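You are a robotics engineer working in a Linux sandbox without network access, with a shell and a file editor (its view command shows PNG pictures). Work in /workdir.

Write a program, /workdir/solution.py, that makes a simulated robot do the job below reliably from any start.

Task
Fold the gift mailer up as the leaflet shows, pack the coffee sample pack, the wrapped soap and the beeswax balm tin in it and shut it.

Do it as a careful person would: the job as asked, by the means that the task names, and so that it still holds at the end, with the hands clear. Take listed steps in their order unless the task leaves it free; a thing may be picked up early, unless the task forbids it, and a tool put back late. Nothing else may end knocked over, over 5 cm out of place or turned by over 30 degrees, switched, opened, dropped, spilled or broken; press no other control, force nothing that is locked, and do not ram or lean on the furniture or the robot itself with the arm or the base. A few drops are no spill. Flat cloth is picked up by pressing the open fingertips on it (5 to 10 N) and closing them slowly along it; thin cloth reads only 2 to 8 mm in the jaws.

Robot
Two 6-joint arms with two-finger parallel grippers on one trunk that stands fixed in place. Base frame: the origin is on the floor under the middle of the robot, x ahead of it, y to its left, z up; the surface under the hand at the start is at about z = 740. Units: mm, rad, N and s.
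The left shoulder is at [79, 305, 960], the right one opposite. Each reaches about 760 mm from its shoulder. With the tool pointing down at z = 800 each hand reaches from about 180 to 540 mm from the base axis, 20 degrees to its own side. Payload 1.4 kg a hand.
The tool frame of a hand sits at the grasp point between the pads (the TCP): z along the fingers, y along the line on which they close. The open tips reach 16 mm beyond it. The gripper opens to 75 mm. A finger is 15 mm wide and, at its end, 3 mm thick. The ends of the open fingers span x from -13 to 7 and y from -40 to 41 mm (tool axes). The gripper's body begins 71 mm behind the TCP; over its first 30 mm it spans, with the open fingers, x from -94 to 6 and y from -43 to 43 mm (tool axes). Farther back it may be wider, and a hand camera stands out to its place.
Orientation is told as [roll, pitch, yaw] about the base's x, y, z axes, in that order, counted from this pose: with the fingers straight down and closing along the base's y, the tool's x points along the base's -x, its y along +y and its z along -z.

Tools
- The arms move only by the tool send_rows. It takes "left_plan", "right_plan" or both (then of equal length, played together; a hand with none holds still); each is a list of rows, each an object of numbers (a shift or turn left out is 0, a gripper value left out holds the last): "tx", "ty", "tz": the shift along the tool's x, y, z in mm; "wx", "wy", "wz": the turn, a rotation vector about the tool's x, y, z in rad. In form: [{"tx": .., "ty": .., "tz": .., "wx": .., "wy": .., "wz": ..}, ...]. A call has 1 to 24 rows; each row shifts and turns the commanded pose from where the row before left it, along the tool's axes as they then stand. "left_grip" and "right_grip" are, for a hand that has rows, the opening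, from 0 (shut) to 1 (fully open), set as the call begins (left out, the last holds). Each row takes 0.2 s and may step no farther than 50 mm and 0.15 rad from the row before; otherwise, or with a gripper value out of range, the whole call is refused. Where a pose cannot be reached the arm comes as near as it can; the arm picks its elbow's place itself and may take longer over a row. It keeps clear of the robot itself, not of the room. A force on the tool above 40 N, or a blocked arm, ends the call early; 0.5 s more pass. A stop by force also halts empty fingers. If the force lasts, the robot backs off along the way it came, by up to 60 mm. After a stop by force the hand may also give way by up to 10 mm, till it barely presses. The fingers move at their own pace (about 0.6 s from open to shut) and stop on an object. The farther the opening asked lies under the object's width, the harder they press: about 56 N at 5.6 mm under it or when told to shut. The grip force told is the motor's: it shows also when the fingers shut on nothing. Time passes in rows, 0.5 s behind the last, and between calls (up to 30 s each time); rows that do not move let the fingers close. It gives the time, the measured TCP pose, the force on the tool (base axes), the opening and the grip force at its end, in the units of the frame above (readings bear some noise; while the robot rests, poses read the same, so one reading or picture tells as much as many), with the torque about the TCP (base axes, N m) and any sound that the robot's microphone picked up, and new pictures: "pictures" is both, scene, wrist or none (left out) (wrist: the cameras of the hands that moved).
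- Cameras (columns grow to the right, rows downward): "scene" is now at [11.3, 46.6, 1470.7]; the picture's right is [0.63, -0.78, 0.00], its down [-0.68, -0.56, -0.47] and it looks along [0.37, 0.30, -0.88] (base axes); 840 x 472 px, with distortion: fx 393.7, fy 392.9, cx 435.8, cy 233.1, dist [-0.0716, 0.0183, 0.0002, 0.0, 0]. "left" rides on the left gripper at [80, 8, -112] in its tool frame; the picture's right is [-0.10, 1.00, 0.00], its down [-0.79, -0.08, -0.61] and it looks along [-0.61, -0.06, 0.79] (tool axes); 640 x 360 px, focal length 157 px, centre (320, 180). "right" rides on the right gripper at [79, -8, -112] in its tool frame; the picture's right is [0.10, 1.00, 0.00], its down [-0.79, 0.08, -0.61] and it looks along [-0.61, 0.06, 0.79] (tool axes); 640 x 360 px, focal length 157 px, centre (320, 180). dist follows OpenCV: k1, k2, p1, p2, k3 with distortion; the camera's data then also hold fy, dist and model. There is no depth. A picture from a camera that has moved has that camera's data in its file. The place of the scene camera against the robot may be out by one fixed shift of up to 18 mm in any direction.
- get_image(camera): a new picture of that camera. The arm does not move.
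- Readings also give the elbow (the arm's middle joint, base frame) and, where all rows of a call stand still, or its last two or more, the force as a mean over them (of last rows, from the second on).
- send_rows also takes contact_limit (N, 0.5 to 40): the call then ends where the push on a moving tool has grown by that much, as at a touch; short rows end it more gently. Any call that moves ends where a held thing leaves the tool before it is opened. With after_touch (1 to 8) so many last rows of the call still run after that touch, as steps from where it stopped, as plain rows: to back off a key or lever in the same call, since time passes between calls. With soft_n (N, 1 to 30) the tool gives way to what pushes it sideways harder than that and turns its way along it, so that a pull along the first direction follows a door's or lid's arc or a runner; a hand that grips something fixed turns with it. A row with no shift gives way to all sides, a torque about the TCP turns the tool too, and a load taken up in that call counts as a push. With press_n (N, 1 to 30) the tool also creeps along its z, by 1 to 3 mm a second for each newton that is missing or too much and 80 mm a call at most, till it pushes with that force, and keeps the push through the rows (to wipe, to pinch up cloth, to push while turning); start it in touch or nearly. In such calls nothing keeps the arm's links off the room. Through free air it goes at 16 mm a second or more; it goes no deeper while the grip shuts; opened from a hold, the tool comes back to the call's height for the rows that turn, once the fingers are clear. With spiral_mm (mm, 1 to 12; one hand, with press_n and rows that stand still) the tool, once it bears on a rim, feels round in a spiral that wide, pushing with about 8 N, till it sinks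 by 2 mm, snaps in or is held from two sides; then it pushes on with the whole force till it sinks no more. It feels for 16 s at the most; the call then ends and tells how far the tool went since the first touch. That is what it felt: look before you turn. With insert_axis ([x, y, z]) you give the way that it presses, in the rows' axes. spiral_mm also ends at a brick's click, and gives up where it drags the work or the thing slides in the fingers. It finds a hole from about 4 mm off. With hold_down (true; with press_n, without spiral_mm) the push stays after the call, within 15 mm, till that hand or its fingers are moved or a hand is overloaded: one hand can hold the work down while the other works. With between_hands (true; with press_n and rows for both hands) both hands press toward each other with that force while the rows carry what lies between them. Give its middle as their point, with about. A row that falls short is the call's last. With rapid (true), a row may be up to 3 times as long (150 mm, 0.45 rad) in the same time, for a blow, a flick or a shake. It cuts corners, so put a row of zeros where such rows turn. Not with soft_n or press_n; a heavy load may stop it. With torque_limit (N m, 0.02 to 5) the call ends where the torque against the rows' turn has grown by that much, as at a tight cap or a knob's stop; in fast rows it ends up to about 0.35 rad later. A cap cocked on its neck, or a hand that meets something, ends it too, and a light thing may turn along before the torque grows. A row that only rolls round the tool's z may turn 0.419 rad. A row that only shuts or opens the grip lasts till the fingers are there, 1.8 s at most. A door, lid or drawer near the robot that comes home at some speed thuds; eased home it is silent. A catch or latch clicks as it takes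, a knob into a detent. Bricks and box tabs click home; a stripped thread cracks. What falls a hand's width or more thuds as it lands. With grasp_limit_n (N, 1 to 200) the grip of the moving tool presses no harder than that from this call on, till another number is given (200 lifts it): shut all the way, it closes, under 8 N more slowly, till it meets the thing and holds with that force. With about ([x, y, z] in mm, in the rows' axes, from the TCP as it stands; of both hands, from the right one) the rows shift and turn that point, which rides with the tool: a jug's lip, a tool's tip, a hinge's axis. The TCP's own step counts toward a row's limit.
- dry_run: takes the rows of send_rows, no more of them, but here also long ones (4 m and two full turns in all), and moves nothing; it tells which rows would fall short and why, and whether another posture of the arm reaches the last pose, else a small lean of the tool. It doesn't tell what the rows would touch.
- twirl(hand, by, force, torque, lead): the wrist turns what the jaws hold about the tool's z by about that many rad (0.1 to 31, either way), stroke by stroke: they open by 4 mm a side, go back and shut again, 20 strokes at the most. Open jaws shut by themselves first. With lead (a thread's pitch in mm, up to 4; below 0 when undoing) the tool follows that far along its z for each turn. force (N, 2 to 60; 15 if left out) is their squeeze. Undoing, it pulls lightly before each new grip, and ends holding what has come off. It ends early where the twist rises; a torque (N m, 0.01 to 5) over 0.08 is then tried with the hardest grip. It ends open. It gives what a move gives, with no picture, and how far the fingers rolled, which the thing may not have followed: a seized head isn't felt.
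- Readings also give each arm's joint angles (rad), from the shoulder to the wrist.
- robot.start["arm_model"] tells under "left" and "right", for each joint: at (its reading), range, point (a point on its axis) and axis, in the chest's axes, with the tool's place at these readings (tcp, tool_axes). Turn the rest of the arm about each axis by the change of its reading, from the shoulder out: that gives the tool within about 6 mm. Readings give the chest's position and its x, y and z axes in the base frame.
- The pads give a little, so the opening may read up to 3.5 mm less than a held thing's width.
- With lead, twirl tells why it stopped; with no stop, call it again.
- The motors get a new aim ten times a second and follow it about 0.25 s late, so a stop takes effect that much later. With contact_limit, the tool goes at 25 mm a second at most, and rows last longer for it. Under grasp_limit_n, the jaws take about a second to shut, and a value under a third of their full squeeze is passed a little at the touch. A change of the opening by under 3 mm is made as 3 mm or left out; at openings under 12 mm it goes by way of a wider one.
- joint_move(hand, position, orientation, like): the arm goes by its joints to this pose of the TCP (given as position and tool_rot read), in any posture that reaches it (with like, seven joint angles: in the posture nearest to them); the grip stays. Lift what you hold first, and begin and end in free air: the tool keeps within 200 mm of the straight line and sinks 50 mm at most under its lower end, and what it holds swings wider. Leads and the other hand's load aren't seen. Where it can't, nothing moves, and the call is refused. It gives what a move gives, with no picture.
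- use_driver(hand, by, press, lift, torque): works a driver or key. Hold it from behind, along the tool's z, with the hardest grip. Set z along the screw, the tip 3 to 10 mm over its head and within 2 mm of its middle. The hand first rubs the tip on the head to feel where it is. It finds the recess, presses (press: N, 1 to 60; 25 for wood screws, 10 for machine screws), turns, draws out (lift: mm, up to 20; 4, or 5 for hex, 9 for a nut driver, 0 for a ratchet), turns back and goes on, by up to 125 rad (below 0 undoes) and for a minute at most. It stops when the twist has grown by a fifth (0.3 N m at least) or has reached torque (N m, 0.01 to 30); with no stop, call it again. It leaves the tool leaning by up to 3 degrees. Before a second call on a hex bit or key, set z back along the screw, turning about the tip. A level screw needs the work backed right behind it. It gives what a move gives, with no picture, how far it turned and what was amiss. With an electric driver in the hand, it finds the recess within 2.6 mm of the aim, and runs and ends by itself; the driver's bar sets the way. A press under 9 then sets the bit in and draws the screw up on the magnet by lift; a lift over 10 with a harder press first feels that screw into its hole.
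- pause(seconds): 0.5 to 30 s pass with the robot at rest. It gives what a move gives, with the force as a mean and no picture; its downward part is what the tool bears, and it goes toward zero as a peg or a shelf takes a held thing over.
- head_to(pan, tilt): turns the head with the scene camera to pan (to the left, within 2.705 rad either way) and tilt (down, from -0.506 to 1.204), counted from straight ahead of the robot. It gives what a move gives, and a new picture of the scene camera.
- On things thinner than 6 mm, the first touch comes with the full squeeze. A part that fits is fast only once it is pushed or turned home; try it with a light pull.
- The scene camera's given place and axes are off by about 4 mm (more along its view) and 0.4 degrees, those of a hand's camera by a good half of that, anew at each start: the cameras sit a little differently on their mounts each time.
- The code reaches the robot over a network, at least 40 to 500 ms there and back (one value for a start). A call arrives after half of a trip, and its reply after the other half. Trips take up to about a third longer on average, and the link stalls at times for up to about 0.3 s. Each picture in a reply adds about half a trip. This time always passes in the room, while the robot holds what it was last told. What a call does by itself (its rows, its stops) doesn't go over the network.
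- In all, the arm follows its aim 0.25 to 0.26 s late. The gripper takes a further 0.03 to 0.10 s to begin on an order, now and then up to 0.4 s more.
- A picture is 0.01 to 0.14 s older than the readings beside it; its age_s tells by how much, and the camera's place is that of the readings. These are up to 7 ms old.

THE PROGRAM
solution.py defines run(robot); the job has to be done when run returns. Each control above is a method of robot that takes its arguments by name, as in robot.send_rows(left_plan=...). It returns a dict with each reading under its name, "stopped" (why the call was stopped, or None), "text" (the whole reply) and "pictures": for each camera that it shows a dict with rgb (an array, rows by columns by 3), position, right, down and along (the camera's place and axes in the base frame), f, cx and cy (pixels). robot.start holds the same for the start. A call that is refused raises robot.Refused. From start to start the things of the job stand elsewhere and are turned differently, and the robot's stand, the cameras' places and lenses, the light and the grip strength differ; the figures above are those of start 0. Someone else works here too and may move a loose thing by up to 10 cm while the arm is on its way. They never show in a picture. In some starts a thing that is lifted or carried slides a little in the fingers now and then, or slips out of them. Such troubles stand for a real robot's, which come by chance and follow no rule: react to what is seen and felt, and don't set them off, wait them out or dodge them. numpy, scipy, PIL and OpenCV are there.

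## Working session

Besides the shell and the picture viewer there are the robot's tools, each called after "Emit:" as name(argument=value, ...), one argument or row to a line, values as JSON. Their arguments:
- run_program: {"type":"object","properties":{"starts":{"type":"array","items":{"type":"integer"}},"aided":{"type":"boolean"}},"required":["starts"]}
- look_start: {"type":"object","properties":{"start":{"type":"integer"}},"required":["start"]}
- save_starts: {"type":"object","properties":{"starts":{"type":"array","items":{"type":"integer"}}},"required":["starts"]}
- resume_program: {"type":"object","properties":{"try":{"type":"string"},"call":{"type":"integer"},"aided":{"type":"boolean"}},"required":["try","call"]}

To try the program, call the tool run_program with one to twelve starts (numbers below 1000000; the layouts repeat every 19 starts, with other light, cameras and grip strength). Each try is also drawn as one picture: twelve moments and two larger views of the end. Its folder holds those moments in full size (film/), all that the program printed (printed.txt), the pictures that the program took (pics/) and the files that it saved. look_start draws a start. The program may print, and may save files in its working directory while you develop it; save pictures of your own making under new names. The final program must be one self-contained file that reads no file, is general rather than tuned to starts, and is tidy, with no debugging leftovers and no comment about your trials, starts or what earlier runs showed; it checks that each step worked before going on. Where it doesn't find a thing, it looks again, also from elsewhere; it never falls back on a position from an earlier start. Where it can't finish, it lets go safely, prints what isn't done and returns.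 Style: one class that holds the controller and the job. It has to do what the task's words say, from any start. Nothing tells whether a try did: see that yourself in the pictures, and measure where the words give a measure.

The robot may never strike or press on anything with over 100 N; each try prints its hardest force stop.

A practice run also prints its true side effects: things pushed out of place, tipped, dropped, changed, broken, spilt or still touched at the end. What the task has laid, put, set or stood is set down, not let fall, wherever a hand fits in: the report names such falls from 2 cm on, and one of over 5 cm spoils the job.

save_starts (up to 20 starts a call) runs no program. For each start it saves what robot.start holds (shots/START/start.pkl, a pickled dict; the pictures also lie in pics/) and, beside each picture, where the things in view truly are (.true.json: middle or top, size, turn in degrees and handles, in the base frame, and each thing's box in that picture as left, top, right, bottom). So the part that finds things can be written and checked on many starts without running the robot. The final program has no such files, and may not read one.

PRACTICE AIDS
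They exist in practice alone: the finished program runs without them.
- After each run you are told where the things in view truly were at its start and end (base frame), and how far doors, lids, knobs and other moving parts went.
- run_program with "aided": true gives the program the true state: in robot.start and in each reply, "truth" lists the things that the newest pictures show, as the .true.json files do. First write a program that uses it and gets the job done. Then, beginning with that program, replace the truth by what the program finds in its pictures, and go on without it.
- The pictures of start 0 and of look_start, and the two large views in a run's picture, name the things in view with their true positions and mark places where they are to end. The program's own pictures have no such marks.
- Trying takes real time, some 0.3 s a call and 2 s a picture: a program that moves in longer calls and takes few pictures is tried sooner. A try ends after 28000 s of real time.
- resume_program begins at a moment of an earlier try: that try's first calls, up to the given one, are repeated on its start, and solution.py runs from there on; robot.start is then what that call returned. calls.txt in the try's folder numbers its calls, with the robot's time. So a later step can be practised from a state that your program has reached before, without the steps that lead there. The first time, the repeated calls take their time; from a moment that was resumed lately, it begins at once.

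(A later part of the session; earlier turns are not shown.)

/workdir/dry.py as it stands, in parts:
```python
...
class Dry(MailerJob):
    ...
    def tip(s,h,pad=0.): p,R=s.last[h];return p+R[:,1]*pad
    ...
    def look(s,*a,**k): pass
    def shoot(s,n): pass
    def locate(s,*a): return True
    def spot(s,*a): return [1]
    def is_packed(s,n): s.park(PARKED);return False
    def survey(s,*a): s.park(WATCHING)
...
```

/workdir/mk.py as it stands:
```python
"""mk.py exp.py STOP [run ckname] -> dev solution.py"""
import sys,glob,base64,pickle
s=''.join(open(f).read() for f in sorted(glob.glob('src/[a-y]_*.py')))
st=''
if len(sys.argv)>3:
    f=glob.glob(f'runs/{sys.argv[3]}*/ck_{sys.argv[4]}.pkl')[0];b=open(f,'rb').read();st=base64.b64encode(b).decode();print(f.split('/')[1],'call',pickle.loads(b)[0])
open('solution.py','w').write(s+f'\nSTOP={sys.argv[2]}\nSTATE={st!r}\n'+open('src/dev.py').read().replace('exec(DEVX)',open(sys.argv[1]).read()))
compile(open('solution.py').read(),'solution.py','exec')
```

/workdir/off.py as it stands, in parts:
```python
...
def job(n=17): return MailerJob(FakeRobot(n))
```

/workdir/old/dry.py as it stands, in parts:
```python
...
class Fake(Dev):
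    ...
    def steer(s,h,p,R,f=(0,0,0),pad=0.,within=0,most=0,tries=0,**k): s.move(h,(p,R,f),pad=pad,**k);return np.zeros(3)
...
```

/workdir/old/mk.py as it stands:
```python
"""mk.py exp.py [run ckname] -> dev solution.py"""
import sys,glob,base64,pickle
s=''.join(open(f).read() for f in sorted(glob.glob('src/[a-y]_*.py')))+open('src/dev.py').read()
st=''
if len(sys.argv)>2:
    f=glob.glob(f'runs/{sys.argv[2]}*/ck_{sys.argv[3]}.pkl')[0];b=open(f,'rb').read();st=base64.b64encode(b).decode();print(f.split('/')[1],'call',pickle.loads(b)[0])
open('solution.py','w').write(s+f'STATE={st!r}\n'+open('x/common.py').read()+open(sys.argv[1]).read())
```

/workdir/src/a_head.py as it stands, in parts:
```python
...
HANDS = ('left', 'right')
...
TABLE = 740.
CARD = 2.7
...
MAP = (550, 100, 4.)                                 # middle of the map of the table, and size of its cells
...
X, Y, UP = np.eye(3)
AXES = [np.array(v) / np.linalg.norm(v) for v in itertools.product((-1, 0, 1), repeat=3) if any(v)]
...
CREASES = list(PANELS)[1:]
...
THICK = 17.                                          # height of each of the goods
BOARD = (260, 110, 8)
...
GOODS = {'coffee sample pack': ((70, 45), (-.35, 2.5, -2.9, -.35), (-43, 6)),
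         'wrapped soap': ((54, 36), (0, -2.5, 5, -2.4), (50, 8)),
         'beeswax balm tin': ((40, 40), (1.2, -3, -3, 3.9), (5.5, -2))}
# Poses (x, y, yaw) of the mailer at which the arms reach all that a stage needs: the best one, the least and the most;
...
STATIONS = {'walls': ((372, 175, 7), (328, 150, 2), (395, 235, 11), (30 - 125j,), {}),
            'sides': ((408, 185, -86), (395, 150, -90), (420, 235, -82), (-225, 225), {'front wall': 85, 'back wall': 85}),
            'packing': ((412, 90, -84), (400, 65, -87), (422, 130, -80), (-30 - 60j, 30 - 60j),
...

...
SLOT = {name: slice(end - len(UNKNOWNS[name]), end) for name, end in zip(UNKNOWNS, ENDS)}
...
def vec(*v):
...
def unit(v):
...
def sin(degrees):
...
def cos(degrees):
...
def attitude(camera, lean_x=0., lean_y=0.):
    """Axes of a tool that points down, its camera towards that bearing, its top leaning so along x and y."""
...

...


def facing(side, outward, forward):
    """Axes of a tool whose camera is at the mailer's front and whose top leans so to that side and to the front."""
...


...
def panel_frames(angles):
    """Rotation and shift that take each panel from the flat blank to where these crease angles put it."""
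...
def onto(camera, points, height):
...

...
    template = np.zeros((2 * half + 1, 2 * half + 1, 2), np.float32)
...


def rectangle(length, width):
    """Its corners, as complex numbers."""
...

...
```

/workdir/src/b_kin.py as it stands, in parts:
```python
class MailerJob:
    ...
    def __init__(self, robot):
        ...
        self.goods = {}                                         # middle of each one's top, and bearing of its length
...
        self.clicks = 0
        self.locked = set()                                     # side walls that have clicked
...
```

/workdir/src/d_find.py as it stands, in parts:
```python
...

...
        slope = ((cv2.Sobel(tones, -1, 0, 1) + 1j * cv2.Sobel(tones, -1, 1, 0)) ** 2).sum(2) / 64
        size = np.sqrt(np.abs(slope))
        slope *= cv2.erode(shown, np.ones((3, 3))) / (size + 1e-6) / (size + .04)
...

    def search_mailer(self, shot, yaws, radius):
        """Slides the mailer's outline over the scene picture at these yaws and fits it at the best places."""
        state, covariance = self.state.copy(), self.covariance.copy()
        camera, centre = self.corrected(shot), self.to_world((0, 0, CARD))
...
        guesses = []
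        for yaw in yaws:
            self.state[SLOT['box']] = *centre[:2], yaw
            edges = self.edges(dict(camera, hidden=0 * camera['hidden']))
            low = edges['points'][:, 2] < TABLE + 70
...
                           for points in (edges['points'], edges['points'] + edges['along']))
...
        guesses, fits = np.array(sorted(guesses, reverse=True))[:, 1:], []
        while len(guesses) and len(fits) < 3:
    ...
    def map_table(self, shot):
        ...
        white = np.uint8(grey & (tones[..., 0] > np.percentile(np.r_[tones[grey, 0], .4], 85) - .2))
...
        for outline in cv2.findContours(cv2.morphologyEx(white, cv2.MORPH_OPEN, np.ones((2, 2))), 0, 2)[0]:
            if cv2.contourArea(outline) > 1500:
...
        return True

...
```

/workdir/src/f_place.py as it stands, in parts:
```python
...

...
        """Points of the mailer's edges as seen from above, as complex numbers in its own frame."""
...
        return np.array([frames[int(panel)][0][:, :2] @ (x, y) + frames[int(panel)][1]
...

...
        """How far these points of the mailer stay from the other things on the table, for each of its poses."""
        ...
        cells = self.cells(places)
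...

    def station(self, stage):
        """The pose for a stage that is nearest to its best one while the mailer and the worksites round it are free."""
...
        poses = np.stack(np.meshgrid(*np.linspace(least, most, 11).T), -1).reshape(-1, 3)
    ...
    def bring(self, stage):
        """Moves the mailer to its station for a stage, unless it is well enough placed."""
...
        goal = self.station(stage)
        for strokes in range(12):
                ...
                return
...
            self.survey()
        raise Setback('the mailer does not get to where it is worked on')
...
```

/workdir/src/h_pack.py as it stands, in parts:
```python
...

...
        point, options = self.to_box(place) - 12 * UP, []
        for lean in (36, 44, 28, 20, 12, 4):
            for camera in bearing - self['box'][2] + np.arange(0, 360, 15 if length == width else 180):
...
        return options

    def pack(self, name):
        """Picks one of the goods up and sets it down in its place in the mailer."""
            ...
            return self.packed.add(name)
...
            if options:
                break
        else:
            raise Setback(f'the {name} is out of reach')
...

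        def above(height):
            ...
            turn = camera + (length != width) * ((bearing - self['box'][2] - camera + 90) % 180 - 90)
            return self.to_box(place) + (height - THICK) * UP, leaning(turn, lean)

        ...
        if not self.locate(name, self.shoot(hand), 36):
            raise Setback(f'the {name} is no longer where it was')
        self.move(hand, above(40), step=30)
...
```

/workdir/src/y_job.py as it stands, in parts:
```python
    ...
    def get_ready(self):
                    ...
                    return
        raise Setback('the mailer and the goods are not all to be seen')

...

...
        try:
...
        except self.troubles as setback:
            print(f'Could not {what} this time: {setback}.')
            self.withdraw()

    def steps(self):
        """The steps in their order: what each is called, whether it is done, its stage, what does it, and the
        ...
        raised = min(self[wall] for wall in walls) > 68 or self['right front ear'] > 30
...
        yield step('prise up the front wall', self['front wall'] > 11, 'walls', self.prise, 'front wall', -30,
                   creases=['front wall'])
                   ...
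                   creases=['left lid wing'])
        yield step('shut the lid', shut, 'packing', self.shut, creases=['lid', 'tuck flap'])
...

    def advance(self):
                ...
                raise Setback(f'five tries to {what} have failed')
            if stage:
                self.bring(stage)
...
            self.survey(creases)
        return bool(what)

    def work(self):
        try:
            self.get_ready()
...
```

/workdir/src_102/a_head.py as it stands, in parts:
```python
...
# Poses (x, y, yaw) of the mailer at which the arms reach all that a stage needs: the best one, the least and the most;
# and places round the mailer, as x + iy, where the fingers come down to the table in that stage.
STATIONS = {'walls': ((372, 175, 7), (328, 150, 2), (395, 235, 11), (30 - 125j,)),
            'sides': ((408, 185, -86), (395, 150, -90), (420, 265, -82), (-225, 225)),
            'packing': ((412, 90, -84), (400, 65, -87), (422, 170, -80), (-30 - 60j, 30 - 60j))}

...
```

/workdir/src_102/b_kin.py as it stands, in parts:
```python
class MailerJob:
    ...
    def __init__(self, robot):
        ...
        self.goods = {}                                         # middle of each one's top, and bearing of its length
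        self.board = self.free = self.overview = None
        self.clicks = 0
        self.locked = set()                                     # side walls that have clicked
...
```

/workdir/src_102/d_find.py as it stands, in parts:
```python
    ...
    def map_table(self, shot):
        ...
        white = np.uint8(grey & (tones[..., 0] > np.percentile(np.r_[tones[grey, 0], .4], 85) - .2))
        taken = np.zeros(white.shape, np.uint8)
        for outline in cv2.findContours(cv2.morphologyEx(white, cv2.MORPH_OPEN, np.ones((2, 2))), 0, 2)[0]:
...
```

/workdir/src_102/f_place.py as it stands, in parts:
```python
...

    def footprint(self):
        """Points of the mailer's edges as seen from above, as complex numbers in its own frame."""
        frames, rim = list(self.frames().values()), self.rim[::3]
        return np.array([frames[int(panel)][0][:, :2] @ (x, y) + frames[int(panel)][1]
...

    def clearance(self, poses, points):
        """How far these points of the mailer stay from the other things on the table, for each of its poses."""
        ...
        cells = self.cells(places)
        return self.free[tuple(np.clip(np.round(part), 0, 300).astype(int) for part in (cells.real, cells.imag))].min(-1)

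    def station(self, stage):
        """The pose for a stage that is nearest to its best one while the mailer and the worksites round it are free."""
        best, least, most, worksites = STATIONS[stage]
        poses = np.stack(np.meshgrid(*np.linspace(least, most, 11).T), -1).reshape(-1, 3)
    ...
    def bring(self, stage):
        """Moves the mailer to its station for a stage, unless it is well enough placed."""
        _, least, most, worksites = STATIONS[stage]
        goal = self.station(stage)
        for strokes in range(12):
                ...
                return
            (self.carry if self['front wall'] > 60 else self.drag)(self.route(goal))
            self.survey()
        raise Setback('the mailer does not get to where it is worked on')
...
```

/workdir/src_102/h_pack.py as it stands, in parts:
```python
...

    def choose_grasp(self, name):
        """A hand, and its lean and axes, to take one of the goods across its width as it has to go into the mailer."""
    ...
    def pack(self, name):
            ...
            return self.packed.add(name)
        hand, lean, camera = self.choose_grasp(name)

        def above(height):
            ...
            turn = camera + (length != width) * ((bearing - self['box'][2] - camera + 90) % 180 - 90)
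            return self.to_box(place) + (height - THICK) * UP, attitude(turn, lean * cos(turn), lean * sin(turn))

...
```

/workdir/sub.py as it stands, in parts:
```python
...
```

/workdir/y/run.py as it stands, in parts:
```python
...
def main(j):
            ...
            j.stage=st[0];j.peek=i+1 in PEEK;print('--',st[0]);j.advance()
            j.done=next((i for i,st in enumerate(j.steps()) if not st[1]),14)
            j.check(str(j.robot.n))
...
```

```bash
cd /workdir && cat > src/f_room.py <<'E'

    # ---- Making room

    def slide(self, place, bearing, shift, find=None):
        """Presses the open fingertips, square to a bearing, on a loose thing at this place and slides it by the shift.
        find(hand) tells the place anew from that hand's picture."""
        point, shift = self.to_box(place), vec(shift.real, shift.imag, 0) @ self.heading()
        options = []
        for hand, lean, camera in itertools.product(HANDS, (12, 24, 36), bearing - self['box'][2] + np.arange(0, 360, 90)):
            tool = leaning(camera, lean)
            room = min(self.command(hand, point + end + height * UP, tool)[1] for end in (0, shift) for height in (0, 90))
            options.append((min(room, 25) - lean / 4, hand, tool))
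        _, hand, tool = max(options, key=lambda option: option[0])
        self.park(PARKED)
        self.move(hand, (point + 180 * UP, tool), (point + 90 * UP, tool), grip=72, grasp_limit_n=200)
        if find:
            point = self.to_box(find(hand))
        self.steer(hand, point + 25 * UP, tool, step=20)
        self.move(hand, (point + 5 * UP, tool), (point, tool, -4 * UP), (point, tool, -12 * UP), step=8)
        point = self.tip(hand)
        self.follow(hand, lambda share: (point + share * shift, tool, 4 * unit(shift) - 12 * UP), [(0,), (1,)], boost=4)
        point = self.tip(hand)
        self.move(hand, (point, tool, -10 * UP), (point + 3 * UP, tool), (point + 30 * UP, tool), step=10)
        self.move(hand, (point + 180 * UP, tool))

    def suits(self, shift, margin):
        """Whether the board, shifted so, leaves every station free by the margin and has the goods in easy reach."""
        offset = vec(shift.real, shift.imag, 0)
        for best, _, most, worksites, angles in STATIONS.values():
            pose = vec(best[0], most[1] - margin, best[2]) - offset
            if self.clearance(pose, np.r_[self.footprint(angles), worksites], ['board']) < 10:
                return False
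        return all(self.grasps(name, 'right', place + offset, 2 + margin / 3) for name, (place, _) in self.goods.items())

    def make_room(self):
        """Slides the board with the goods aside, by no more than is needed, if it is in the way or too far off."""
        def find(hand):
            if not self.locate(name, self.shoot(hand), 36):
                raise Setback(f'the {name} is no longer where it was')
            return self.goods[name][0] - THICK * UP

        middle, axis = self.board
        corners, blank = middle + axis * rectangle(*BOARD[:2]), self.footprint()
        ticks = np.arange(-220, 221, 20)
        shifts = sorted((ticks[:, None] + 1j * ticks).ravel(), key=lambda d: abs(d) + max((corners + d).real.max() - 470, 0))
        for shift in [] if self.suits(0j, 0) else shifts:
            offsets = np.linspace(0, vec(shift.real, shift.imag, 0), 8)
            rooms = self.clearance(self['box'] - offsets, blank, ['board']), self.clearance(offsets, corners, ['leaflet'])
            if (corners + shift).real.min() > 200 and all(r.min() >= min(r[0], 15) for r in rooms) and self.suits(shift, 35):
                name = min(GOODS, key=lambda name: abs(self.goods[name][0] @ (1, 1j, 0) - middle))
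                self.park(WATCHING)
                self.look(*HANDS)
                self.slide(self.goods[name][0] - THICK * UP, np.angle(axis, True), shift, find)
                self.park(PARKED)
                if not self.map_table(self.shoot('scene')):
                    raise Setback('the goods are not all to be seen')
                self.displaced += self.board[0] - middle
                return
        self.roomy = True

    def find_board(self):
        """Fits the board's outline to the scene picture, near where it should lie."""
        self.park(PARKED)
        middle, axis = self.board
        centre = vec(middle.real, middle.imag, TABLE + BOARD[2])
        ridges = self.ridges(self.corrected(self.shoot('scene')), centre, 90)
        corners = rectangle(*BOARD[:2])[[0, 1, 3, 2]]
        rim = np.linspace(corners, np.roll(corners, 1), 50, False).ravel()
        along = np.tile(np.roll(corners, 1) - corners, 50)
        _, place, axis = max(((*overlay(ridges, rim * turn, along * turn, np.abs(along)), turn)
                              for turn in axis * np.exp(1j * np.radians(np.arange(-30, 31, 2)))), key=lambda fit: fit[0])
        self.board = middle + place, axis

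    def put_board_back(self):
        """Slides the board back to where it lay, after the shut mailer if that is in its way."""
        def find(hand):
            self.look(hand)
            return self.to_world((0, 0, 53))

        middle, axis = self.board
        offsets = np.linspace(0, vec(self.displaced.real, self.displaced.imag, 0), 8)
        for aside in range(0, 300, 20):
            if self.clearance(self['box'] + aside * Y + offsets, self.footprint(), ['board']).min() > 8:
                break
        if aside:
            return self.slide(self.to_world((0, 0, 53)), self['box'][2], 1j * (aside + 25), find)
        self.find_board()
        home = self.board[0] - self.displaced
        self.slide(vec(self.board[0].real, self.board[0].imag, TABLE + BOARD[2]), np.angle(axis, True), -self.displaced)
        self.board = home, axis
        self.find_board()
        self.displaced = self.board[0] - home
E
python - <<'E'
from sub import sub
sub('a_head.py',"""(30 - 125j,)),""","""(30 - 125j,), {}),""")
sub('a_head.py',"""(420, 265, -82), (-225, 225)),""","""(420, 235, -82), (-225, 225), {'front wall': 85, 'back wall': 85}),""")
sub('a_head.py',"""(422, 170, -80), (-30 - 60j, 30 - 60j))}""","""(422, 130, -80), (-30 - 60j, 30 - 60j),
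                        dict.fromkeys(CREASES[:2] + [crease for crease in CREASES if ' ear' in crease or ' wall' in crease], 90))}""")
sub('a_head.py',"dict.fromkeys(CREASES[:2] + [crease for crease in CREASES if ' ear' in crease or ' wall' in crease], 90))}","{crease: 90 for crease in CREASES if 'ear' in crease or 'wall' in crease})}")
sub('a_head.py',"""# and places round the mailer, as x + iy, where the fingers come down to the table in that stage.""","""# places round the mailer, as x + iy, where the fingers come down in that stage; and how the creases stand at its start.""")
sub('a_head.py','''def facing(side''','''def leaning(camera, lean):
    """Axes of a tool whose camera is towards that bearing and whose top leans the same way."""
    return attitude(camera, lean * cos(camera), lean * sin(camera))


def facing(side''')
sub('a_head.py','''def rectangle(''','''def overlay(ridges, points, directions, weights):
    """Slides an outline over a chart of edges. Tells the best score and its shift; places are complex numbers."""
    half = int(np.abs(points).max() / CELL) + 1
    normals = -weights * (directions / np.maximum(np.abs(directions), 1e-9)) ** 2
    template = np.zeros((2 * half + 1, 2 * half + 1, 2), np.float32)
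    cells = np.round(np.array([points.real, points.imag]) / CELL).astype(int) + half
    np.add.at(template, tuple(cells), np.c_[normals.real, normals.imag])
    score, place = peak(cv2.matchTemplate(ridges, template, cv2.TM_CCORR))
    return score, CELL * complex(*place)


def rectangle(''')
sub('a_head.py',"X, Y, UP = np.eye(3)","CELL = 3.                                            # size of the cells of a chart of edges\nX, Y, UP = np.eye(3)")
s=open('src/d_find.py').read()
a=s.index('    def search_mailer');b=s.index('        guesses, fits = np.array')
s=s[:a]+'''    def ridges(self, camera, centre, reach):
        """A chart of the picture's edges, as vectors at twice the bearing of their normals."""
        tones, shown = self.chart(camera, centre, reach, CELL)
        slope = ((cv2.Sobel(tones, -1, 0, 1) + 1j * cv2.Sobel(tones, -1, 1, 0)) ** 2).sum(2) / 64
        size = np.sqrt(np.abs(slope))
        slope *= cv2.erode(shown, np.ones((3, 3))) / (size + 1e-6) / (size + .04)
        return cv2.GaussianBlur(np.float32(np.dstack([slope.real, slope.imag])), (0, 0), 1.3)

    def search_mailer(self, shot, yaws, radius):
        """Slides the mailer's outline over the scene picture at these yaws and fits it at the best places."""
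        state, covariance = self.state.copy(), self.covariance.copy()
        camera, centre = self.corrected(shot), self.to_world((0, 0, CARD))
        ridges = self.ridges(camera, centre, int((radius + 260) / CELL))
        guesses = []
        for yaw in yaws:
            self.state[SLOT['box']] = *centre[:2], yaw
            edges = self.edges(dict(camera, hidden=0 * camera['hidden']))
            low = edges['points'][:, 2] < TABLE + 70
            here, ahead = ((onto(camera, points[low], centre[2]) - centre) @ (1, 1j, 0)
                           for points in (edges['points'], edges['points'] + edges['along']))
            score, shift = overlay(ridges, here, ahead - here, edges['weight'][low])
            guesses.append((score, centre[0] + shift.real, centre[1] + shift.imag, yaw))
'''+s[b:]
a=s.index("        taken = np.zeros(white.shape");b=s.index("        return True\n\n    def gaze")
s=s[:a]+'''        leaflet, board = np.zeros((2, *white.shape), np.uint8)
        for outline in cv2.findContours(cv2.morphologyEx(white, cv2.MORPH_OPEN, np.ones((2, 2))), 0, 2)[0]:
            if cv2.contourArea(outline) > 1500:
                cv2.fillConvexPoly(leaflet, cv2.convexHull(outline), 1)
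        paint(board, self.cells(self.board[0] + self.board[1] * rectangle(BOARD[0] + 8, BOARD[1])), 1)
        for name, taken in ('leaflet', leaflet), ('board', board):
            inside, outside = (np.minimum(cv2.distanceTransform(part, cv2.DIST_L2, 5), 300) for part in (taken, 1 - taken))
            self.free[name] = MAP[2] * (outside - inside)
'''+s[b:]
open('src/d_find.py','w').write(s)
sub('b_kin.py',"        self.board = self.free = self.overview = None\n","""        self.board = self.overview = None
        self.free = {}                                          # maps of the distance to the board and to the leaflet
        self.roomy = False
        self.displaced = 0j                                     # how far the board has been slid
""")
sub('f_place.py','''    def footprint(self):
        """Points of the mailer's edges as seen from above, as complex numbers in its own frame."""
        frames, rim = list(self.frames().values()), self.rim[::3]''','''    def footprint(self, angles=None):
        """Points of the mailer's edges as seen from above, as complex numbers in its own frame."""
        frames, rim = list((self.frames() if angles is None else panel_frames(angles)).values()), self.rim[::3]''')
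sub('f_place.py',"def clearance(self, poses, points):","def clearance(self, poses, points, things=('board', 'leaflet')):")
sub('f_place.py',"""        return self.free[tuple(np.clip(np.round(part), 0, 300).astype(int) for part in (cells.real, cells.imag))].min(-1)""","""        cells = tuple(np.clip(np.round(part), 0, 300).astype(int) for part in (cells.real, cells.imag))
        return np.min([self.free[thing][cells] for thing in things], (0, -1))""")
sub('f_place.py',"best, least, most, worksites = STATIONS[stage]","best, least, most, worksites, _ = STATIONS[stage]")
sub('f_place.py',"_, least, most, worksites = STATIONS[stage]\n        goal","_, least, most, worksites, _ = STATIONS[stage]\n        goal")
sub('f_place.py',"""            (self.carry if self['front wall'] > 60 else self.drag)(self.route(goal))
""","""            self.attempt('move the mailer', self.carry if self['front wall'] > 60 else self.drag, self.route(goal))
""")
s=open('src/h_pack.py').read()
a=s.index('    def choose_grasp');b=s.index('    def pack(self')
s=s[:a]+'''    def grasps(self, name, hand, place, least):
        """Ways (worth, hand, lean, camera) to take one of the goods across its width, as it has to go into the mailer,
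        that leave the arm at least so much room."""
        (length, width), bearing = GOODS[name][0], self.goods[name][1]
        point, options = self.to_box(place) - 12 * UP, []
        for lean in (36, 44, 28, 20, 12, 4):
            for camera in bearing - self['box'][2] + np.arange(0, 360, 15 if length == width else 180):
                room = min(self.command(hand, point + height * UP, leaning(camera, lean))[1] for height in (0, 75))
                if room > least:
                    options.append((min(room, 30) / 3 - abs(lean - 36), hand, lean, camera))
        return options

'''+s[b:]
open('src/h_pack.py','w').write(s)
sub('h_pack.py',"""        hand, lean, camera = self.choose_grasp(name)
""","""        for hand, least in ('right', 2), ('right', -30), ('left', 2):
            options = self.grasps(name, hand, self.goods[name][0], least)
            if options:
                break
        else:
            raise Setback(f'the {name} is out of reach')
        _, hand, lean, camera = max(options)
""")
sub('h_pack.py',"attitude(turn, lean * cos(turn), lean * sin(turn))","leaning(turn, lean)")
sub('y_job.py',"""            try:
                self.bring(stage)
                action()
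            except self.troubles as setback:
                print(f'Could not {what} this time: {setback}.')
                self.withdraw()
""","""            if stage:
                self.bring(stage)
            self.attempt(what, action)
""")
sub('y_job.py','''    def steps(self):''','''    def attempt(self, what, action, *values):
        try:
            action(*values)
        except self.troubles as setback:
            print(f'Could not {what} this time: {setback}.')
            self.withdraw()

    def steps(self):''')
sub('y_job.py',"        yield step('prise up the front wall'","        yield step('make room', self.roomy, None, self.make_room)\n        yield step('prise up the front wall'")
sub('y_job.py',"self.shut, creases=['lid', 'tuck flap'])\n","self.shut, creases=['lid', 'tuck flap'])\n        yield step('put the board back', abs(self.displaced) < 20, None, self.put_board_back)\n")
E
sed -i "s/if not st\[1\]),14)/if not st[1]),16)/" y/main.py
sed -i "s/for what,done,stage,action,cr in list(j.steps()):/for what,done,stage,action,cr in [s for s in j.steps() if s[2]]:/; s/stage={w:s for w,_,s,\*_ in j.steps()}/stage={w:s for w,_,s,*_ in j.steps() if s}/" dry.py
python dry.py | tail -4; cat tk.py | head -50; sed -n 1,12p off.py
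```

```text
fold in the right wing
crease the tuck flap
fold in the left wing (9, 'left', array([-178.,   68.,  138.]))
shut the lid
"""tracker test helpers"""
from off import *
import time
from mont import mont
OFF17={'left':[.43,-1.3,1.55,-1.1,1.88,1.2],'right':[-.18,.16,.74,-.93,.42,1.48]}
def short(n): return ''.join(w[0] for w in n.split())
def truth(d,ang):
    T={t['name'].replace('gift mailer ',''):t for t in d.get('truth',[])}
    for n in CREASES:
        if n in T: ang[n]=T[n]['now']
    if 'gift mailer' not in T: return None
    PV={n:PANELS[n][1] for n in('front wall','back wall','left outer wall','right outer wall') if n in T}
    A=np.array([(0,0)]+list(PV.values()),float);B=np.array([T['gift mailer']['centre'][:2]]+[T[n]['pivot'][:2] for n in PV],float)
    a=A-A.mean(0);c=B-B.mean(0)
    y=np.degrees(np.arctan2((a[:,0]*c[:,1]-a[:,1]*c[:,0]).sum(),(a*c).sum())) if len(A)>3 else T['gift mailer']['yaw']
    return np.r_[B.mean(0)-turned(UP,y)[:2,:2]@A.mean(0),y,T['gift mailer']['tilt']]
def draw(j,shot,k=2,crop=True):
    cam=j.corrected(shot);e=j.edges(cam);im=cv2.resize(shot['rgb'][...,::-1],None,fx=k,fy=k,interpolation=cv2.INTER_CUBIC)
    if len(e['weight']):
        ev=j.evidence(cam,e,np.arange(-1.5,1.6,.5)).max(1)
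        for p,v in zip(e['pixels'],ev): cv2.circle(im,np.int32(np.round(((p+.5)*k-.5)*8)),8,(0,255,0) if v>.3 else (0,0,255),-1,cv2.LINE_AA,3)
    for c in cv2.findContours(cv2.resize(shot['hidden'],None,fx=k,fy=k),1,2)[0]: cv2.polylines(im,[c],True,(255,200,0),1)
    if crop and shot['name']=='scene':
        c=(project(cam,j.to_world((0,40,30)))[0]*k).astype(int);c=np.clip(c,(160*k,90*k),(im.shape[1]-160*k,im.shape[0]-90*k))
        im=cv2.resize(im[c[1]-90*k:c[1]+90*k,c[0]-160*k:c[0]+160*k],None,fx=2,fy=2)
    return im
def log(r): return pickle.load(open(glob.glob(f'/workdir/runs/{r}*/log.pkl')[0],'rb'))
def load(r,s=None):
    return pickle.load(open(sorted(glob.glob(f'/workdir/runs/{r}_start{"*" if s is None else s}/log.pkl'))[0],'rb'))
def restore(e,j=None):
    """job and shot as they stood at a logged picture"""
    j=j or job(17);j.reading=e['reading'];j.state=e['state'].copy();j.covariance=e['cov'].astype(float);j.cast=dict(e['cast'])
    p=dict(e['picture']);p['rgb']=cv2.imdecode(p['rgb'],1);return j,j.develop(e['name'],p)
"""offline MailerJob"""
import glob,pickle
_s=''.join(open(f).read() for f in sorted(glob.glob('/workdir/src/[a-y]_*.py')))
exec(_s)
np.set_printoptions(precision=1,suppress=True,linewidth=200)
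class FakeRobot:
    Refused=KeyError
    def __init__(s,n=17): s.start=pickle.load(open(f'/workdir/shots/{n}/start.pkl','rb'))
def job(n=17): return MailerJob(FakeRobot(n))
```

```bash
cd /workdir && sed -i 's/half = int(np.abs(points).max() \/ CELL) + 1/half = int(np.abs(points).max(initial=0) \/ CELL) + 1/' src/a_head.py && cat > t41.py <<'E'
from tk import *
from t20 import layout
class Got(Exception): pass
def first(r,s):
    L=load(r,s);e=[e for e in L if e['name']=='scene'][0];j,sh=restore(e,job(s))
    j.state[:]=0;j.covariance=job(s).covariance;j.cast={};sh=restore(e,j)[1];j.state[:]=0;j.covariance=job(s).covariance
    j.expect('box',(380,180,0),1);q=j.search_mailer(sh,np.arange(-180,180,4),300);j.balance(sh);ok=j.map_table(sh);return j,L,q,ok
for r,s in [('080',k) for k in range(12)]+[('102',12),('102',13),('102',14),('095',16)]:
    t=time.time();j,L,q,ok=first(r,s)
    def slide(p,b,d,f): raise Got(d)
    j.slide=slide;j.park=j.look=lambda *a:None
    try: j.make_room();d=None
    except Got as g: d=g.args[0]
    b=j.board
    j.shoot=lambda n:restore([e for e in L if e['name']=='scene'][0])[1]
    j.board=(b[0]+30-25j,b[1]*np.exp(.2j));j.find_board()
    print(s,round(q,2),ok,j['box'],'shift',d,'board',np.round(b[0]),'refit',np.round(j.board[0]-b[0]),round(np.angle(j.board[1]/b[1],True)),round(time.time()-t,1))
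for s in (7,9,10,12,13,14):
    j,L,q,ok=first('102',s);b=j.board;j.park=lambda *a:None
    e=[e for e in L if e['name']=='scene' and 'bees' in e['stage']][-2];_,sh=restore(e,j);j.shoot=lambda n:sh
    j.board=(b[0]-40+25j,b[1]*np.exp(-.2j));j.find_board();print(s,'empty',np.round(j.board[0]-b[0]),round(np.angle(j.board[1]/b[1],True)))
E
python t41.py
```

```text
0 0.96 True [371.1 336.3  50.9] shift (-140-80j) board (445+19j) refit (3-4j) -1 1.8
1 0.98 True [ 339.   223.5 -146. ] shift None board (392-89j) refit (9-1j) -1 1.7
2 0.99 True [ 362.6  195.5 -103.8] shift None board (391-192j) refit (3+2j) 1 1.6
3 0.99 True [429.7 201.1 165.8] shift None board (483-108j) refit (9+2j) -1 1.7
4 0.99 True [352.1 242.1 -36.4] shift None board (318-140j) refit (3-4j) 1 1.6
5 0.97 True [512.6 108.7 -73.4] shift None board (441-250j) refit (9-1j) -1 1.7
6 0.99 True [ 424.2  179.9 -156.5] shift None board (534-151j) refit (9-1j) -1 1.7
7 0.99 True [400.9 153.2 -27.1] shift None board (544-119j) refit (9-4j) -1 1.7
8 0.98 True [ 403.9  221.8 -130.2] shift None board (489-142j) refit (-3+2j) -1 1.7
9 0.99 True [ 398.1  120.2 -102.6] shift None board (385-164j) refit (9-4j) -1 1.7
10 0.98 True [349.4 269.4 -99.8] shift None board (484-59j) refit -1j -1 1.7
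11 0.99 True [384.9 349.6 -86.6] shift (-180-140j) board (544-14j) refit -4j -1 1.9
12 0.98 True [320.4  60.3 -40.1] shift None board (424-229j) refit (9-4j) 1 1.7
13 0.99 True [395.6  26.9 -48.6] shift None board (388-280j) refit -1j -1 1.7
14 0.99 True [336.7 249.  -49.3] shift None board (375-178j) refit (9-4j) 1 1.6
16 0.98 True [356.9 110.7 138.9] shift None board (415-209j) refit (6-1j) -1 1.7
7 empty (-7-5j) 1
9 empty (14-8j) 1
10 empty (8-14j) -1
12 empty (23-2j) 3
13 empty (-13-2j) 1
14 empty (-7-5j) 1
```

```bash
cd /workdir && python - <<'E'
from sub import sub
sub('f_room.py',"""            pose = vec(best[0], most[1] - margin, best[2]) - offset
            if self.clearance(pose, np.r_[self.footprint(angles), worksites], ['board']) < 10:""","""            poses = np.array([(best[0] - 2 * nearer, most[1] - margin, best[2]) for nearer in (0, margin)]) - offset
            if self.clearance(poses, np.r_[self.footprint(angles), worksites], ['board']).min() < 10:""")
sub('f_room.py',"""        shifts = sorted((ticks[:, None] + 1j * ticks).ravel(), key=lambda d: abs(d) + max((corners + d).real.max() - 470, 0))
""","""        shifts = (ticks[:, None] + 1j * ticks).ravel()
        shifts = shifts[np.argsort(np.abs(shifts) + .4 * np.maximum(corners.real.max() + shifts.real, 470))]
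""")
E
sed -i "s/for r,s in \[('080',k) for k in range(12)\].*/for r,s in [('080',0),('080',11)]:/; s/for s in (7,9,10,12,13,14):/for s in ():/" t41.py; python t41.py; cat y/base.py y/main.py > y/run.py; python mk.py y/run.py 1
```

```text
0 0.96 True [371.1 336.3  50.9] shift (-60-200j) board (445+19j) refit (3-4j) -1 2.0
11 0.99 True [384.9 349.6 -86.6] shift (-40-80j) board (544-14j) refit -4j -1 1.9
```

Emit:
run_program(
  starts=[0,11,18],
  aided=true,
)

```text
start 0: the program ran to its end; ended at 97 s after 79 calls; force stops 0; side effects: parcel board was pushed out of place; picture: runs/103_start0/film.png
truly, at the start (base frame, mm): gift mailer middle [357.0, 313.0, 741.0], turned 51.0 degrees; coffee sample pack middle [448.0, -82.0, 756.0], turned -168.0 degrees; gift mailer inside top [354.0, 316.0, 743.0], turned 51.0 degrees; wrapped soap middle [430.0, 3.0, 756.0], turned -168.0 degrees; beeswax balm tin middle [414.0, 74.0, 756.0], turned -168.0 degrees; gift mailer right back ear middle [367.0, 442.0, 741.0], turned to 0.0 degrees (shut 90.0, open 0.0); gift mailer back wall middle [299.0, 361.0, 741.0], turned to -0.0 degrees (shut 90.0, open 0.0); gift mailer right outer wall middle [430.0, 402.0, 741.0], turned to -0.0 degrees (shut 90.0, open 0.0); gift mailer right wall top middle [449.0, 425.0, 741.0], turned to -0.0 degrees (shut 90.0, open 0.0); gift mailer right lid wing middle [302.0, 482.0, 741.0], turned to 0.0 degrees (shut 90.0, open 0.0); gift mailer lid middle [242.0, 408.0, 741.0], turned to -0.0 degrees (shut 90.0, open 0.0); gift mailer right inner wall middle [468.0, 448.0, 741.0], turned to 0.0 degrees (shut 90.0, open 0.0); gift mailer right front ear middle [482.0, 348.0, 741.0], turned to -0.0 degrees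 (shut 90.0, open 0.0); gift mailer front wall middle [415.0, 265.0, 741.0], turned to 0.0 degrees (shut 90.0, open 0.0); gift mailer left back ear middle [233.0, 278.0, 741.0], turned to 0.0 degrees (shut 90.0, open 0.0); gift mailer tuck flap middle [188.0, 453.0, 741.0], turned to -0.0 degrees (shut 90.0, open 0.0)
truly, at the end (base frame, mm): gift mailer middle [357.0, 313.0, 741.0], turned 51.0 degrees; coffee sample pack middle [409.0, -275.0, 756.0], turned -154.0 degrees; gift mailer inside top [354.0, 316.0, 743.0], turned 51.0 degrees; wrapped soap middle [383.0, -184.0, 756.0], turned -137.0 degrees; beeswax balm tin middle [357.0, -68.0, 756.0], turned -168.0 degrees; gift mailer right back ear middle [367.0, 442.0, 741.0], turned to 0.0 degrees (shut 90.0, open 0.0); goods board middle [373.0, -152.0, 744.0], turned -168.0 degrees; gift mailer right outer wall middle [430.0, 402.0, 741.0], turned to -0.0 degrees (shut 90.0, open 0.0); gift mailer right lid wing middle [302.0, 482.0, 741.0], turned to 0.0 degrees (shut 90.0, open 0.0); gift mailer right wall top middle [449.0, 425.0, 741.0], turned to -0.0 degrees (shut 90.0, open 0.0); gift mailer right inner wall middle [468.0, 448.0, 741.0], turned to 0.0 degrees (shut 90.0, open 0.0); gift mailer back wall middle [299.0, 361.0, 741.0], turned to -0.0 degrees (shut 90.0, open 0.0); gift mailer lid middle [242.0, 408.0, 741.0], turned to -0.0 degrees (shut 90.0, open 0.0); gift mailer right front ear middle [482.0, 348.0, 741.0], turned to -0.0 degrees (shut 90.0, open 0.0); gift mailer tuck flap middle [188.0, 453.0, 741.0], turned to -0.0 degrees (shut 90.0, open 0.0); gift mailer front wall middle [415.0, 265.0, 741.0], turned to 0.0 degrees (shut 90.0, open 0.0)
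truly, parts that move: gift mailer right back ear turns from 90 (shut) to 0 (open) degrees: 0 at the start, 0 to 0 on the way, 0 at the end; gift mailer back wall turns from 90 (shut) to 0 (open) degrees: -0 at the start, -0 to -0 on the way, -0 at the end; gift mailer right outer wall turns from 90 (shut) to 0 (open) degrees: -0 at the start, -0 to -0 on the way, -0 at the end; gift mailer right wall top turns from 90 (shut) to 0 (open) degrees: -0 at the start, -0 to -0 on the way, -0 at the end; gift mailer right lid wing turns from 90 (shut) to 0 (open) degrees: 0 at the start, 0 to 0 on the way, 0 at the end; gift mailer lid turns from 90 (shut) to 0 (open) degrees: -0 at the start, -0 to -0 on the way, -0 at the end; gift mailer right inner wall turns from 90 (shut) to 0 (open) degrees: 0 at the start, 0 to 0 on the way, 0 at the end; gift mailer right front ear turns from 90 (shut) to 0 (open) degrees: -0 at the start, -0 to -0 on the way, -0 at the end
DONE 79 96.7 {'make room': 3}

start 11: the program ran to its end; ended at 55 s after 36 calls; force stops 0; side effects: parcel board was pushed out of place; picture: runs/103_start11/film.png
truly, at the start (base frame, mm): gift mailer middle [392.0, 343.0, 741.0], turned -86.0 degrees; coffee sample pack middle [495.0, -70.0, 756.0], turned 128.0 degrees; gift mailer inside top [396.0, 343.0, 743.0], turned -86.0 degrees; wrapped soap middle [563.0, -17.0, 756.0], turned 128.0 degrees; beeswax balm tin middle [621.0, 28.0, 756.0], turned 128.0 degrees; gift mailer right front ear middle [325.0, 232.0, 741.0], turned to -0.0 degrees (shut 90.0, open 0.0); gift mailer front wall middle [317.0, 338.0, 741.0], turned to 0.0 degrees (shut 90.0, open 0.0); gift mailer right outer wall middle [399.0, 228.0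, 741.0], turned to -0.0 degrees (shut 90.0, open 0.0); gift mailer right wall top middle [401.0, 198.0, 741.0], turned to -0.0 degrees (shut 90.0, open 0.0); gift mailer right inner wall middle [403.0, 169.0, 741.0], turned to 0.0 degrees (shut 90.0, open 0.0); gift mailer left front ear middle [311.0, 444.0, 741.0], turned to -0.0 degrees (shut 90.0, open 0.0); gift mailer right back ear middle [472.0, 242.0, 741.0], turned to 0.0 degrees (shut 90.0, open 0.0); gift mailer back wall middle [467.0, 347.0, 741.0], turned to -0.0 degrees (shut 90.0, open 0.0); gift mailer left outer wall middle [385.0, 457.0, 741.0], turned to -0.0 degrees (shut 90.0, open 0.0); gift mailer left wall top middle [383.0, 487.0, 741.0], turned to -0.0 degrees (shut 90.0, open 0.0); gift mailer left back ear middle [459.0, 453.0, 741.0], turned to 0.0 degrees (shut 90.0, open 0.0)
truly, at the end (base frame, mm): gift mailer middle [392.0, 343.0, 741.0], turned -86.0 degrees; coffee sample pack middle [451.0, -131.0, 756.0], turned 123.0 degrees; gift mailer inside top [396.0, 343.0, 743.0], turned -86.0 degrees; wrapped soap middle [528.0, -82.0, 756.0], turned 123.0 degrees; beeswax balm tin middle [589.0, -43.0, 756.0], turned 123.0 degrees; gift mailer left outer wall middle [385.0, 457.0, 741.0], turned to -0.0 degrees (shut 90.0, open 0.0); gift mailer left wall top middle [383.0, 487.0, 741.0], turned to -0.0 degrees (shut 90.0, open 0.0); gift mailer left front ear middle [311.0, 444.0, 741.0], turned to -0.0 degrees (shut 90.0, open 0.0); gift mailer left inner wall middle [381.0, 516.0, 741.0], turned to -0.0 degrees (shut 90.0, open 0.0); gift mailer left back ear middle [459.0, 453.0, 741.0], turned to 0.0 degrees (shut 90.0, open 0.0); gift mailer front wall middle [317.0, 338.0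, 741.0], turned to 0.0 degrees (shut 90.0, open 0.0); gift mailer back wall middle [467.0, 347.0, 741.0], turned to -0.0 degrees (shut 90.0, open 0.0); goods board middle [517.0, -88.0, 744.0], turned 123.0 degrees; gift mailer left lid wing middle [535.0, 448.0, 741.0], turned to 0.0 degrees (shut 90.0, open 0.0); gift mailer lid middle [541.0, 352.0, 741.0], turned to -0.0 degrees (shut 90.0, open 0.0); gift mailer right front ear middle [325.0, 232.0, 741.0], turned to -0.0 degrees (shut 90.0, open 0.0)
truly, parts that move: gift mailer right front ear turns from 90 (shut) to 0 (open) degrees: -0 at the start, -0 to -0 on the way, -0 at the end; gift mailer front wall turns from 90 (shut) to 0 (open) degrees: 0 at the start, 0 to 0 on the way, 0 at the end; gift mailer right outer wall turns from 90 (shut) to 0 (open) degrees: -0 at the start, -0 to -0 on the way, -0 at the end; gift mailer right wall top turns from 90 (shut) to 0 (open) degrees: -0 at the start, -0 to -0 on the way, -0 at the end; gift mailer right inner wall turns from 90 (shut) to 0 (open) degrees: 0 at the start, 0 to 0 on the way, 0 at the end; gift mailer left front ear turns from 90 (shut) to 0 (open) degrees: -0 at the start, -0 to -0 on the way, -0 at the end; gift mailer right back ear turns from 90 (shut) to 0 (open) degrees: 0 at the start, 0 to 0 on the way, 0 at the end; gift mailer back wall turns from 90 (shut) to 0 (open) degrees: -0 at the start, -0 to -0 on the way, -0 at the end
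DONE 36 54.8 {'make room': 2}

start 18: the program ran to its end; ended at 51 s after 39 calls; force stops 0; side effects: parcel board was pushed out of place; picture: runs/103_start18/film.png
truly, at the start (base frame, mm): gift mailer middle [274.0, 232.0, 741.0], turned -5.0 degrees; coffee sample pack middle [279.0, -133.0, 756.0], turned 152.0 degrees; gift mailer inside top [275.0, 236.0, 743.0], turned -5.0 degrees; wrapped soap middle [319.0, -56.0, 756.0], turned 152.0 degrees; beeswax balm tin middle [353.0, 9.0, 756.0], turned 152.0 degrees; gift mailer back wall middle [281.0, 307.0, 741.0], turned to -0.0 degrees (shut 90.0, open 0.0); goods board middle [314.0, -66.0, 744.0], turned 152.0 degrees; gift mailer right back ear middle [386.0, 297.0, 741.0], turned to 0.0 degrees (shut 90.0, open 0.0); gift mailer lid middle [287.0, 381.0, 741.0], turned to -0.0 degrees (shut 90.0, open 0.0); gift mailer right outer wall middle [389.0, 222.0, 741.0], turned to -0.0 degrees (shut 90.0, open 0.0); gift mailer front wall middle [268.0, 157.0, 741.0], turned to 0.0 degrees (shut 90.0, open 0.0); gift mailer left back ear middle [175.0, 314.0, 741.0], turned to 0.0 degrees (shut 90.0, open 0.0); gift mailer left outer wall middle [160.0, 241.0, 741.0], turned to -0.0 degrees (shut 90.0, open 0.0); gift mailer right lid wing middle [382.0, 373.0, 741.0], turned to 0.0 degrees (shut 90.0, open 0.0); gift mailer right wall top middle [419.0, 220.0, 741.0], turned to -0.0 degrees (shut 90.0, open 0.0); gift mailer right front ear middle [374.0, 149.0, 741.0], turned to -0.0 degrees (shut 90.0, open 0.0)
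truly, at the end (base frame, mm): gift mailer middle [274.0, 232.0, 741.0], turned -5.0 degrees; coffee sample pack middle [297.0, -201.0, 756.0], turned 152.0 degrees; gift mailer inside top [275.0, 236.0, 743.0], turned -5.0 degrees; wrapped soap middle [352.0, -133.0, 756.0], turned 166.0 degrees; beeswax balm tin middle [372.0, -60.0, 756.0], turned 152.0 degrees; gift mailer right lid wing middle [382.0, 373.0, 741.0], turned to 0.0 degrees (shut 90.0, open 0.0); goods board middle [333.0, -135.0, 744.0], turned 152.0 degrees; gift mailer tuck flap middle [292.0, 451.0, 741.0], turned to -0.0 degrees (shut 90.0, open 0.0); gift mailer lid middle [287.0, 381.0, 741.0], turned to -0.0 degrees (shut 90.0, open 0.0); gift mailer right back ear middle [386.0, 297.0, 741.0], turned to 0.0 degrees (shut 90.0, open 0.0); gift mailer back wall middle [281.0, 307.0, 741.0], turned to -0.0 degrees (shut 90.0, open 0.0); gift mailer left lid wing middle [191.0, 389.0, 741.0], turned to 0.0 degrees (shut 90.0, open 0.0); gift mailer right outer wall middle [389.0, 222.0, 741.0], turned to -0.0 degrees (shut 90.0, open 0.0); gift mailer right front ear middle [374.0, 149.0, 741.0], turned to -0.0 degrees (shut 90.0, open 0.0); gift mailer right wall top middle [419.0, 220.0, 741.0], turned to -0.0 degrees (shut 90.0, open 0.0); gift mailer left back ear middle [175.0, 314.0, 741.0], turned to 0.0 degrees (shut 90.0, open 0.0)
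truly, parts that move: gift mailer back wall turns from 90 (shut) to 0 (open) degrees: -0 at the start, -0 to -0 on the way, -0 at the end; gift mailer right back ear turns from 90 (shut) to 0 (open) degrees: 0 at the start, 0 to 0 on the way, 0 at the end; gift mailer lid turns from 90 (shut) to 0 (open) degrees: -0 at the start, -0 to -0 on the way, -0 at the end; gift mailer right outer wall turns from 90 (shut) to 0 (open) degrees: -0 at the start, -0 to -0 on the way, -0 at the end; gift mailer front wall turns from 90 (shut) to 0 (open) degrees: 0 at the start, 0 to 0 on the way, 0 at the end; gift mailer left back ear turns from 90 (shut) to 0 (open) degrees: 0 at the start, 0 to 0 on the way, 0 at the end; gift mailer left outer wall turns from 90 (shut) to 0 (open) degrees: -0 at the start, -0 to -0 on the way, -0 at the end; gift mailer right lid wing turns from 90 (shut) to 0 (open) degrees: 0 at the start, 0 to 0 on the way, 0 at the end
DONE 39 50.5 {'make room': 2}
```

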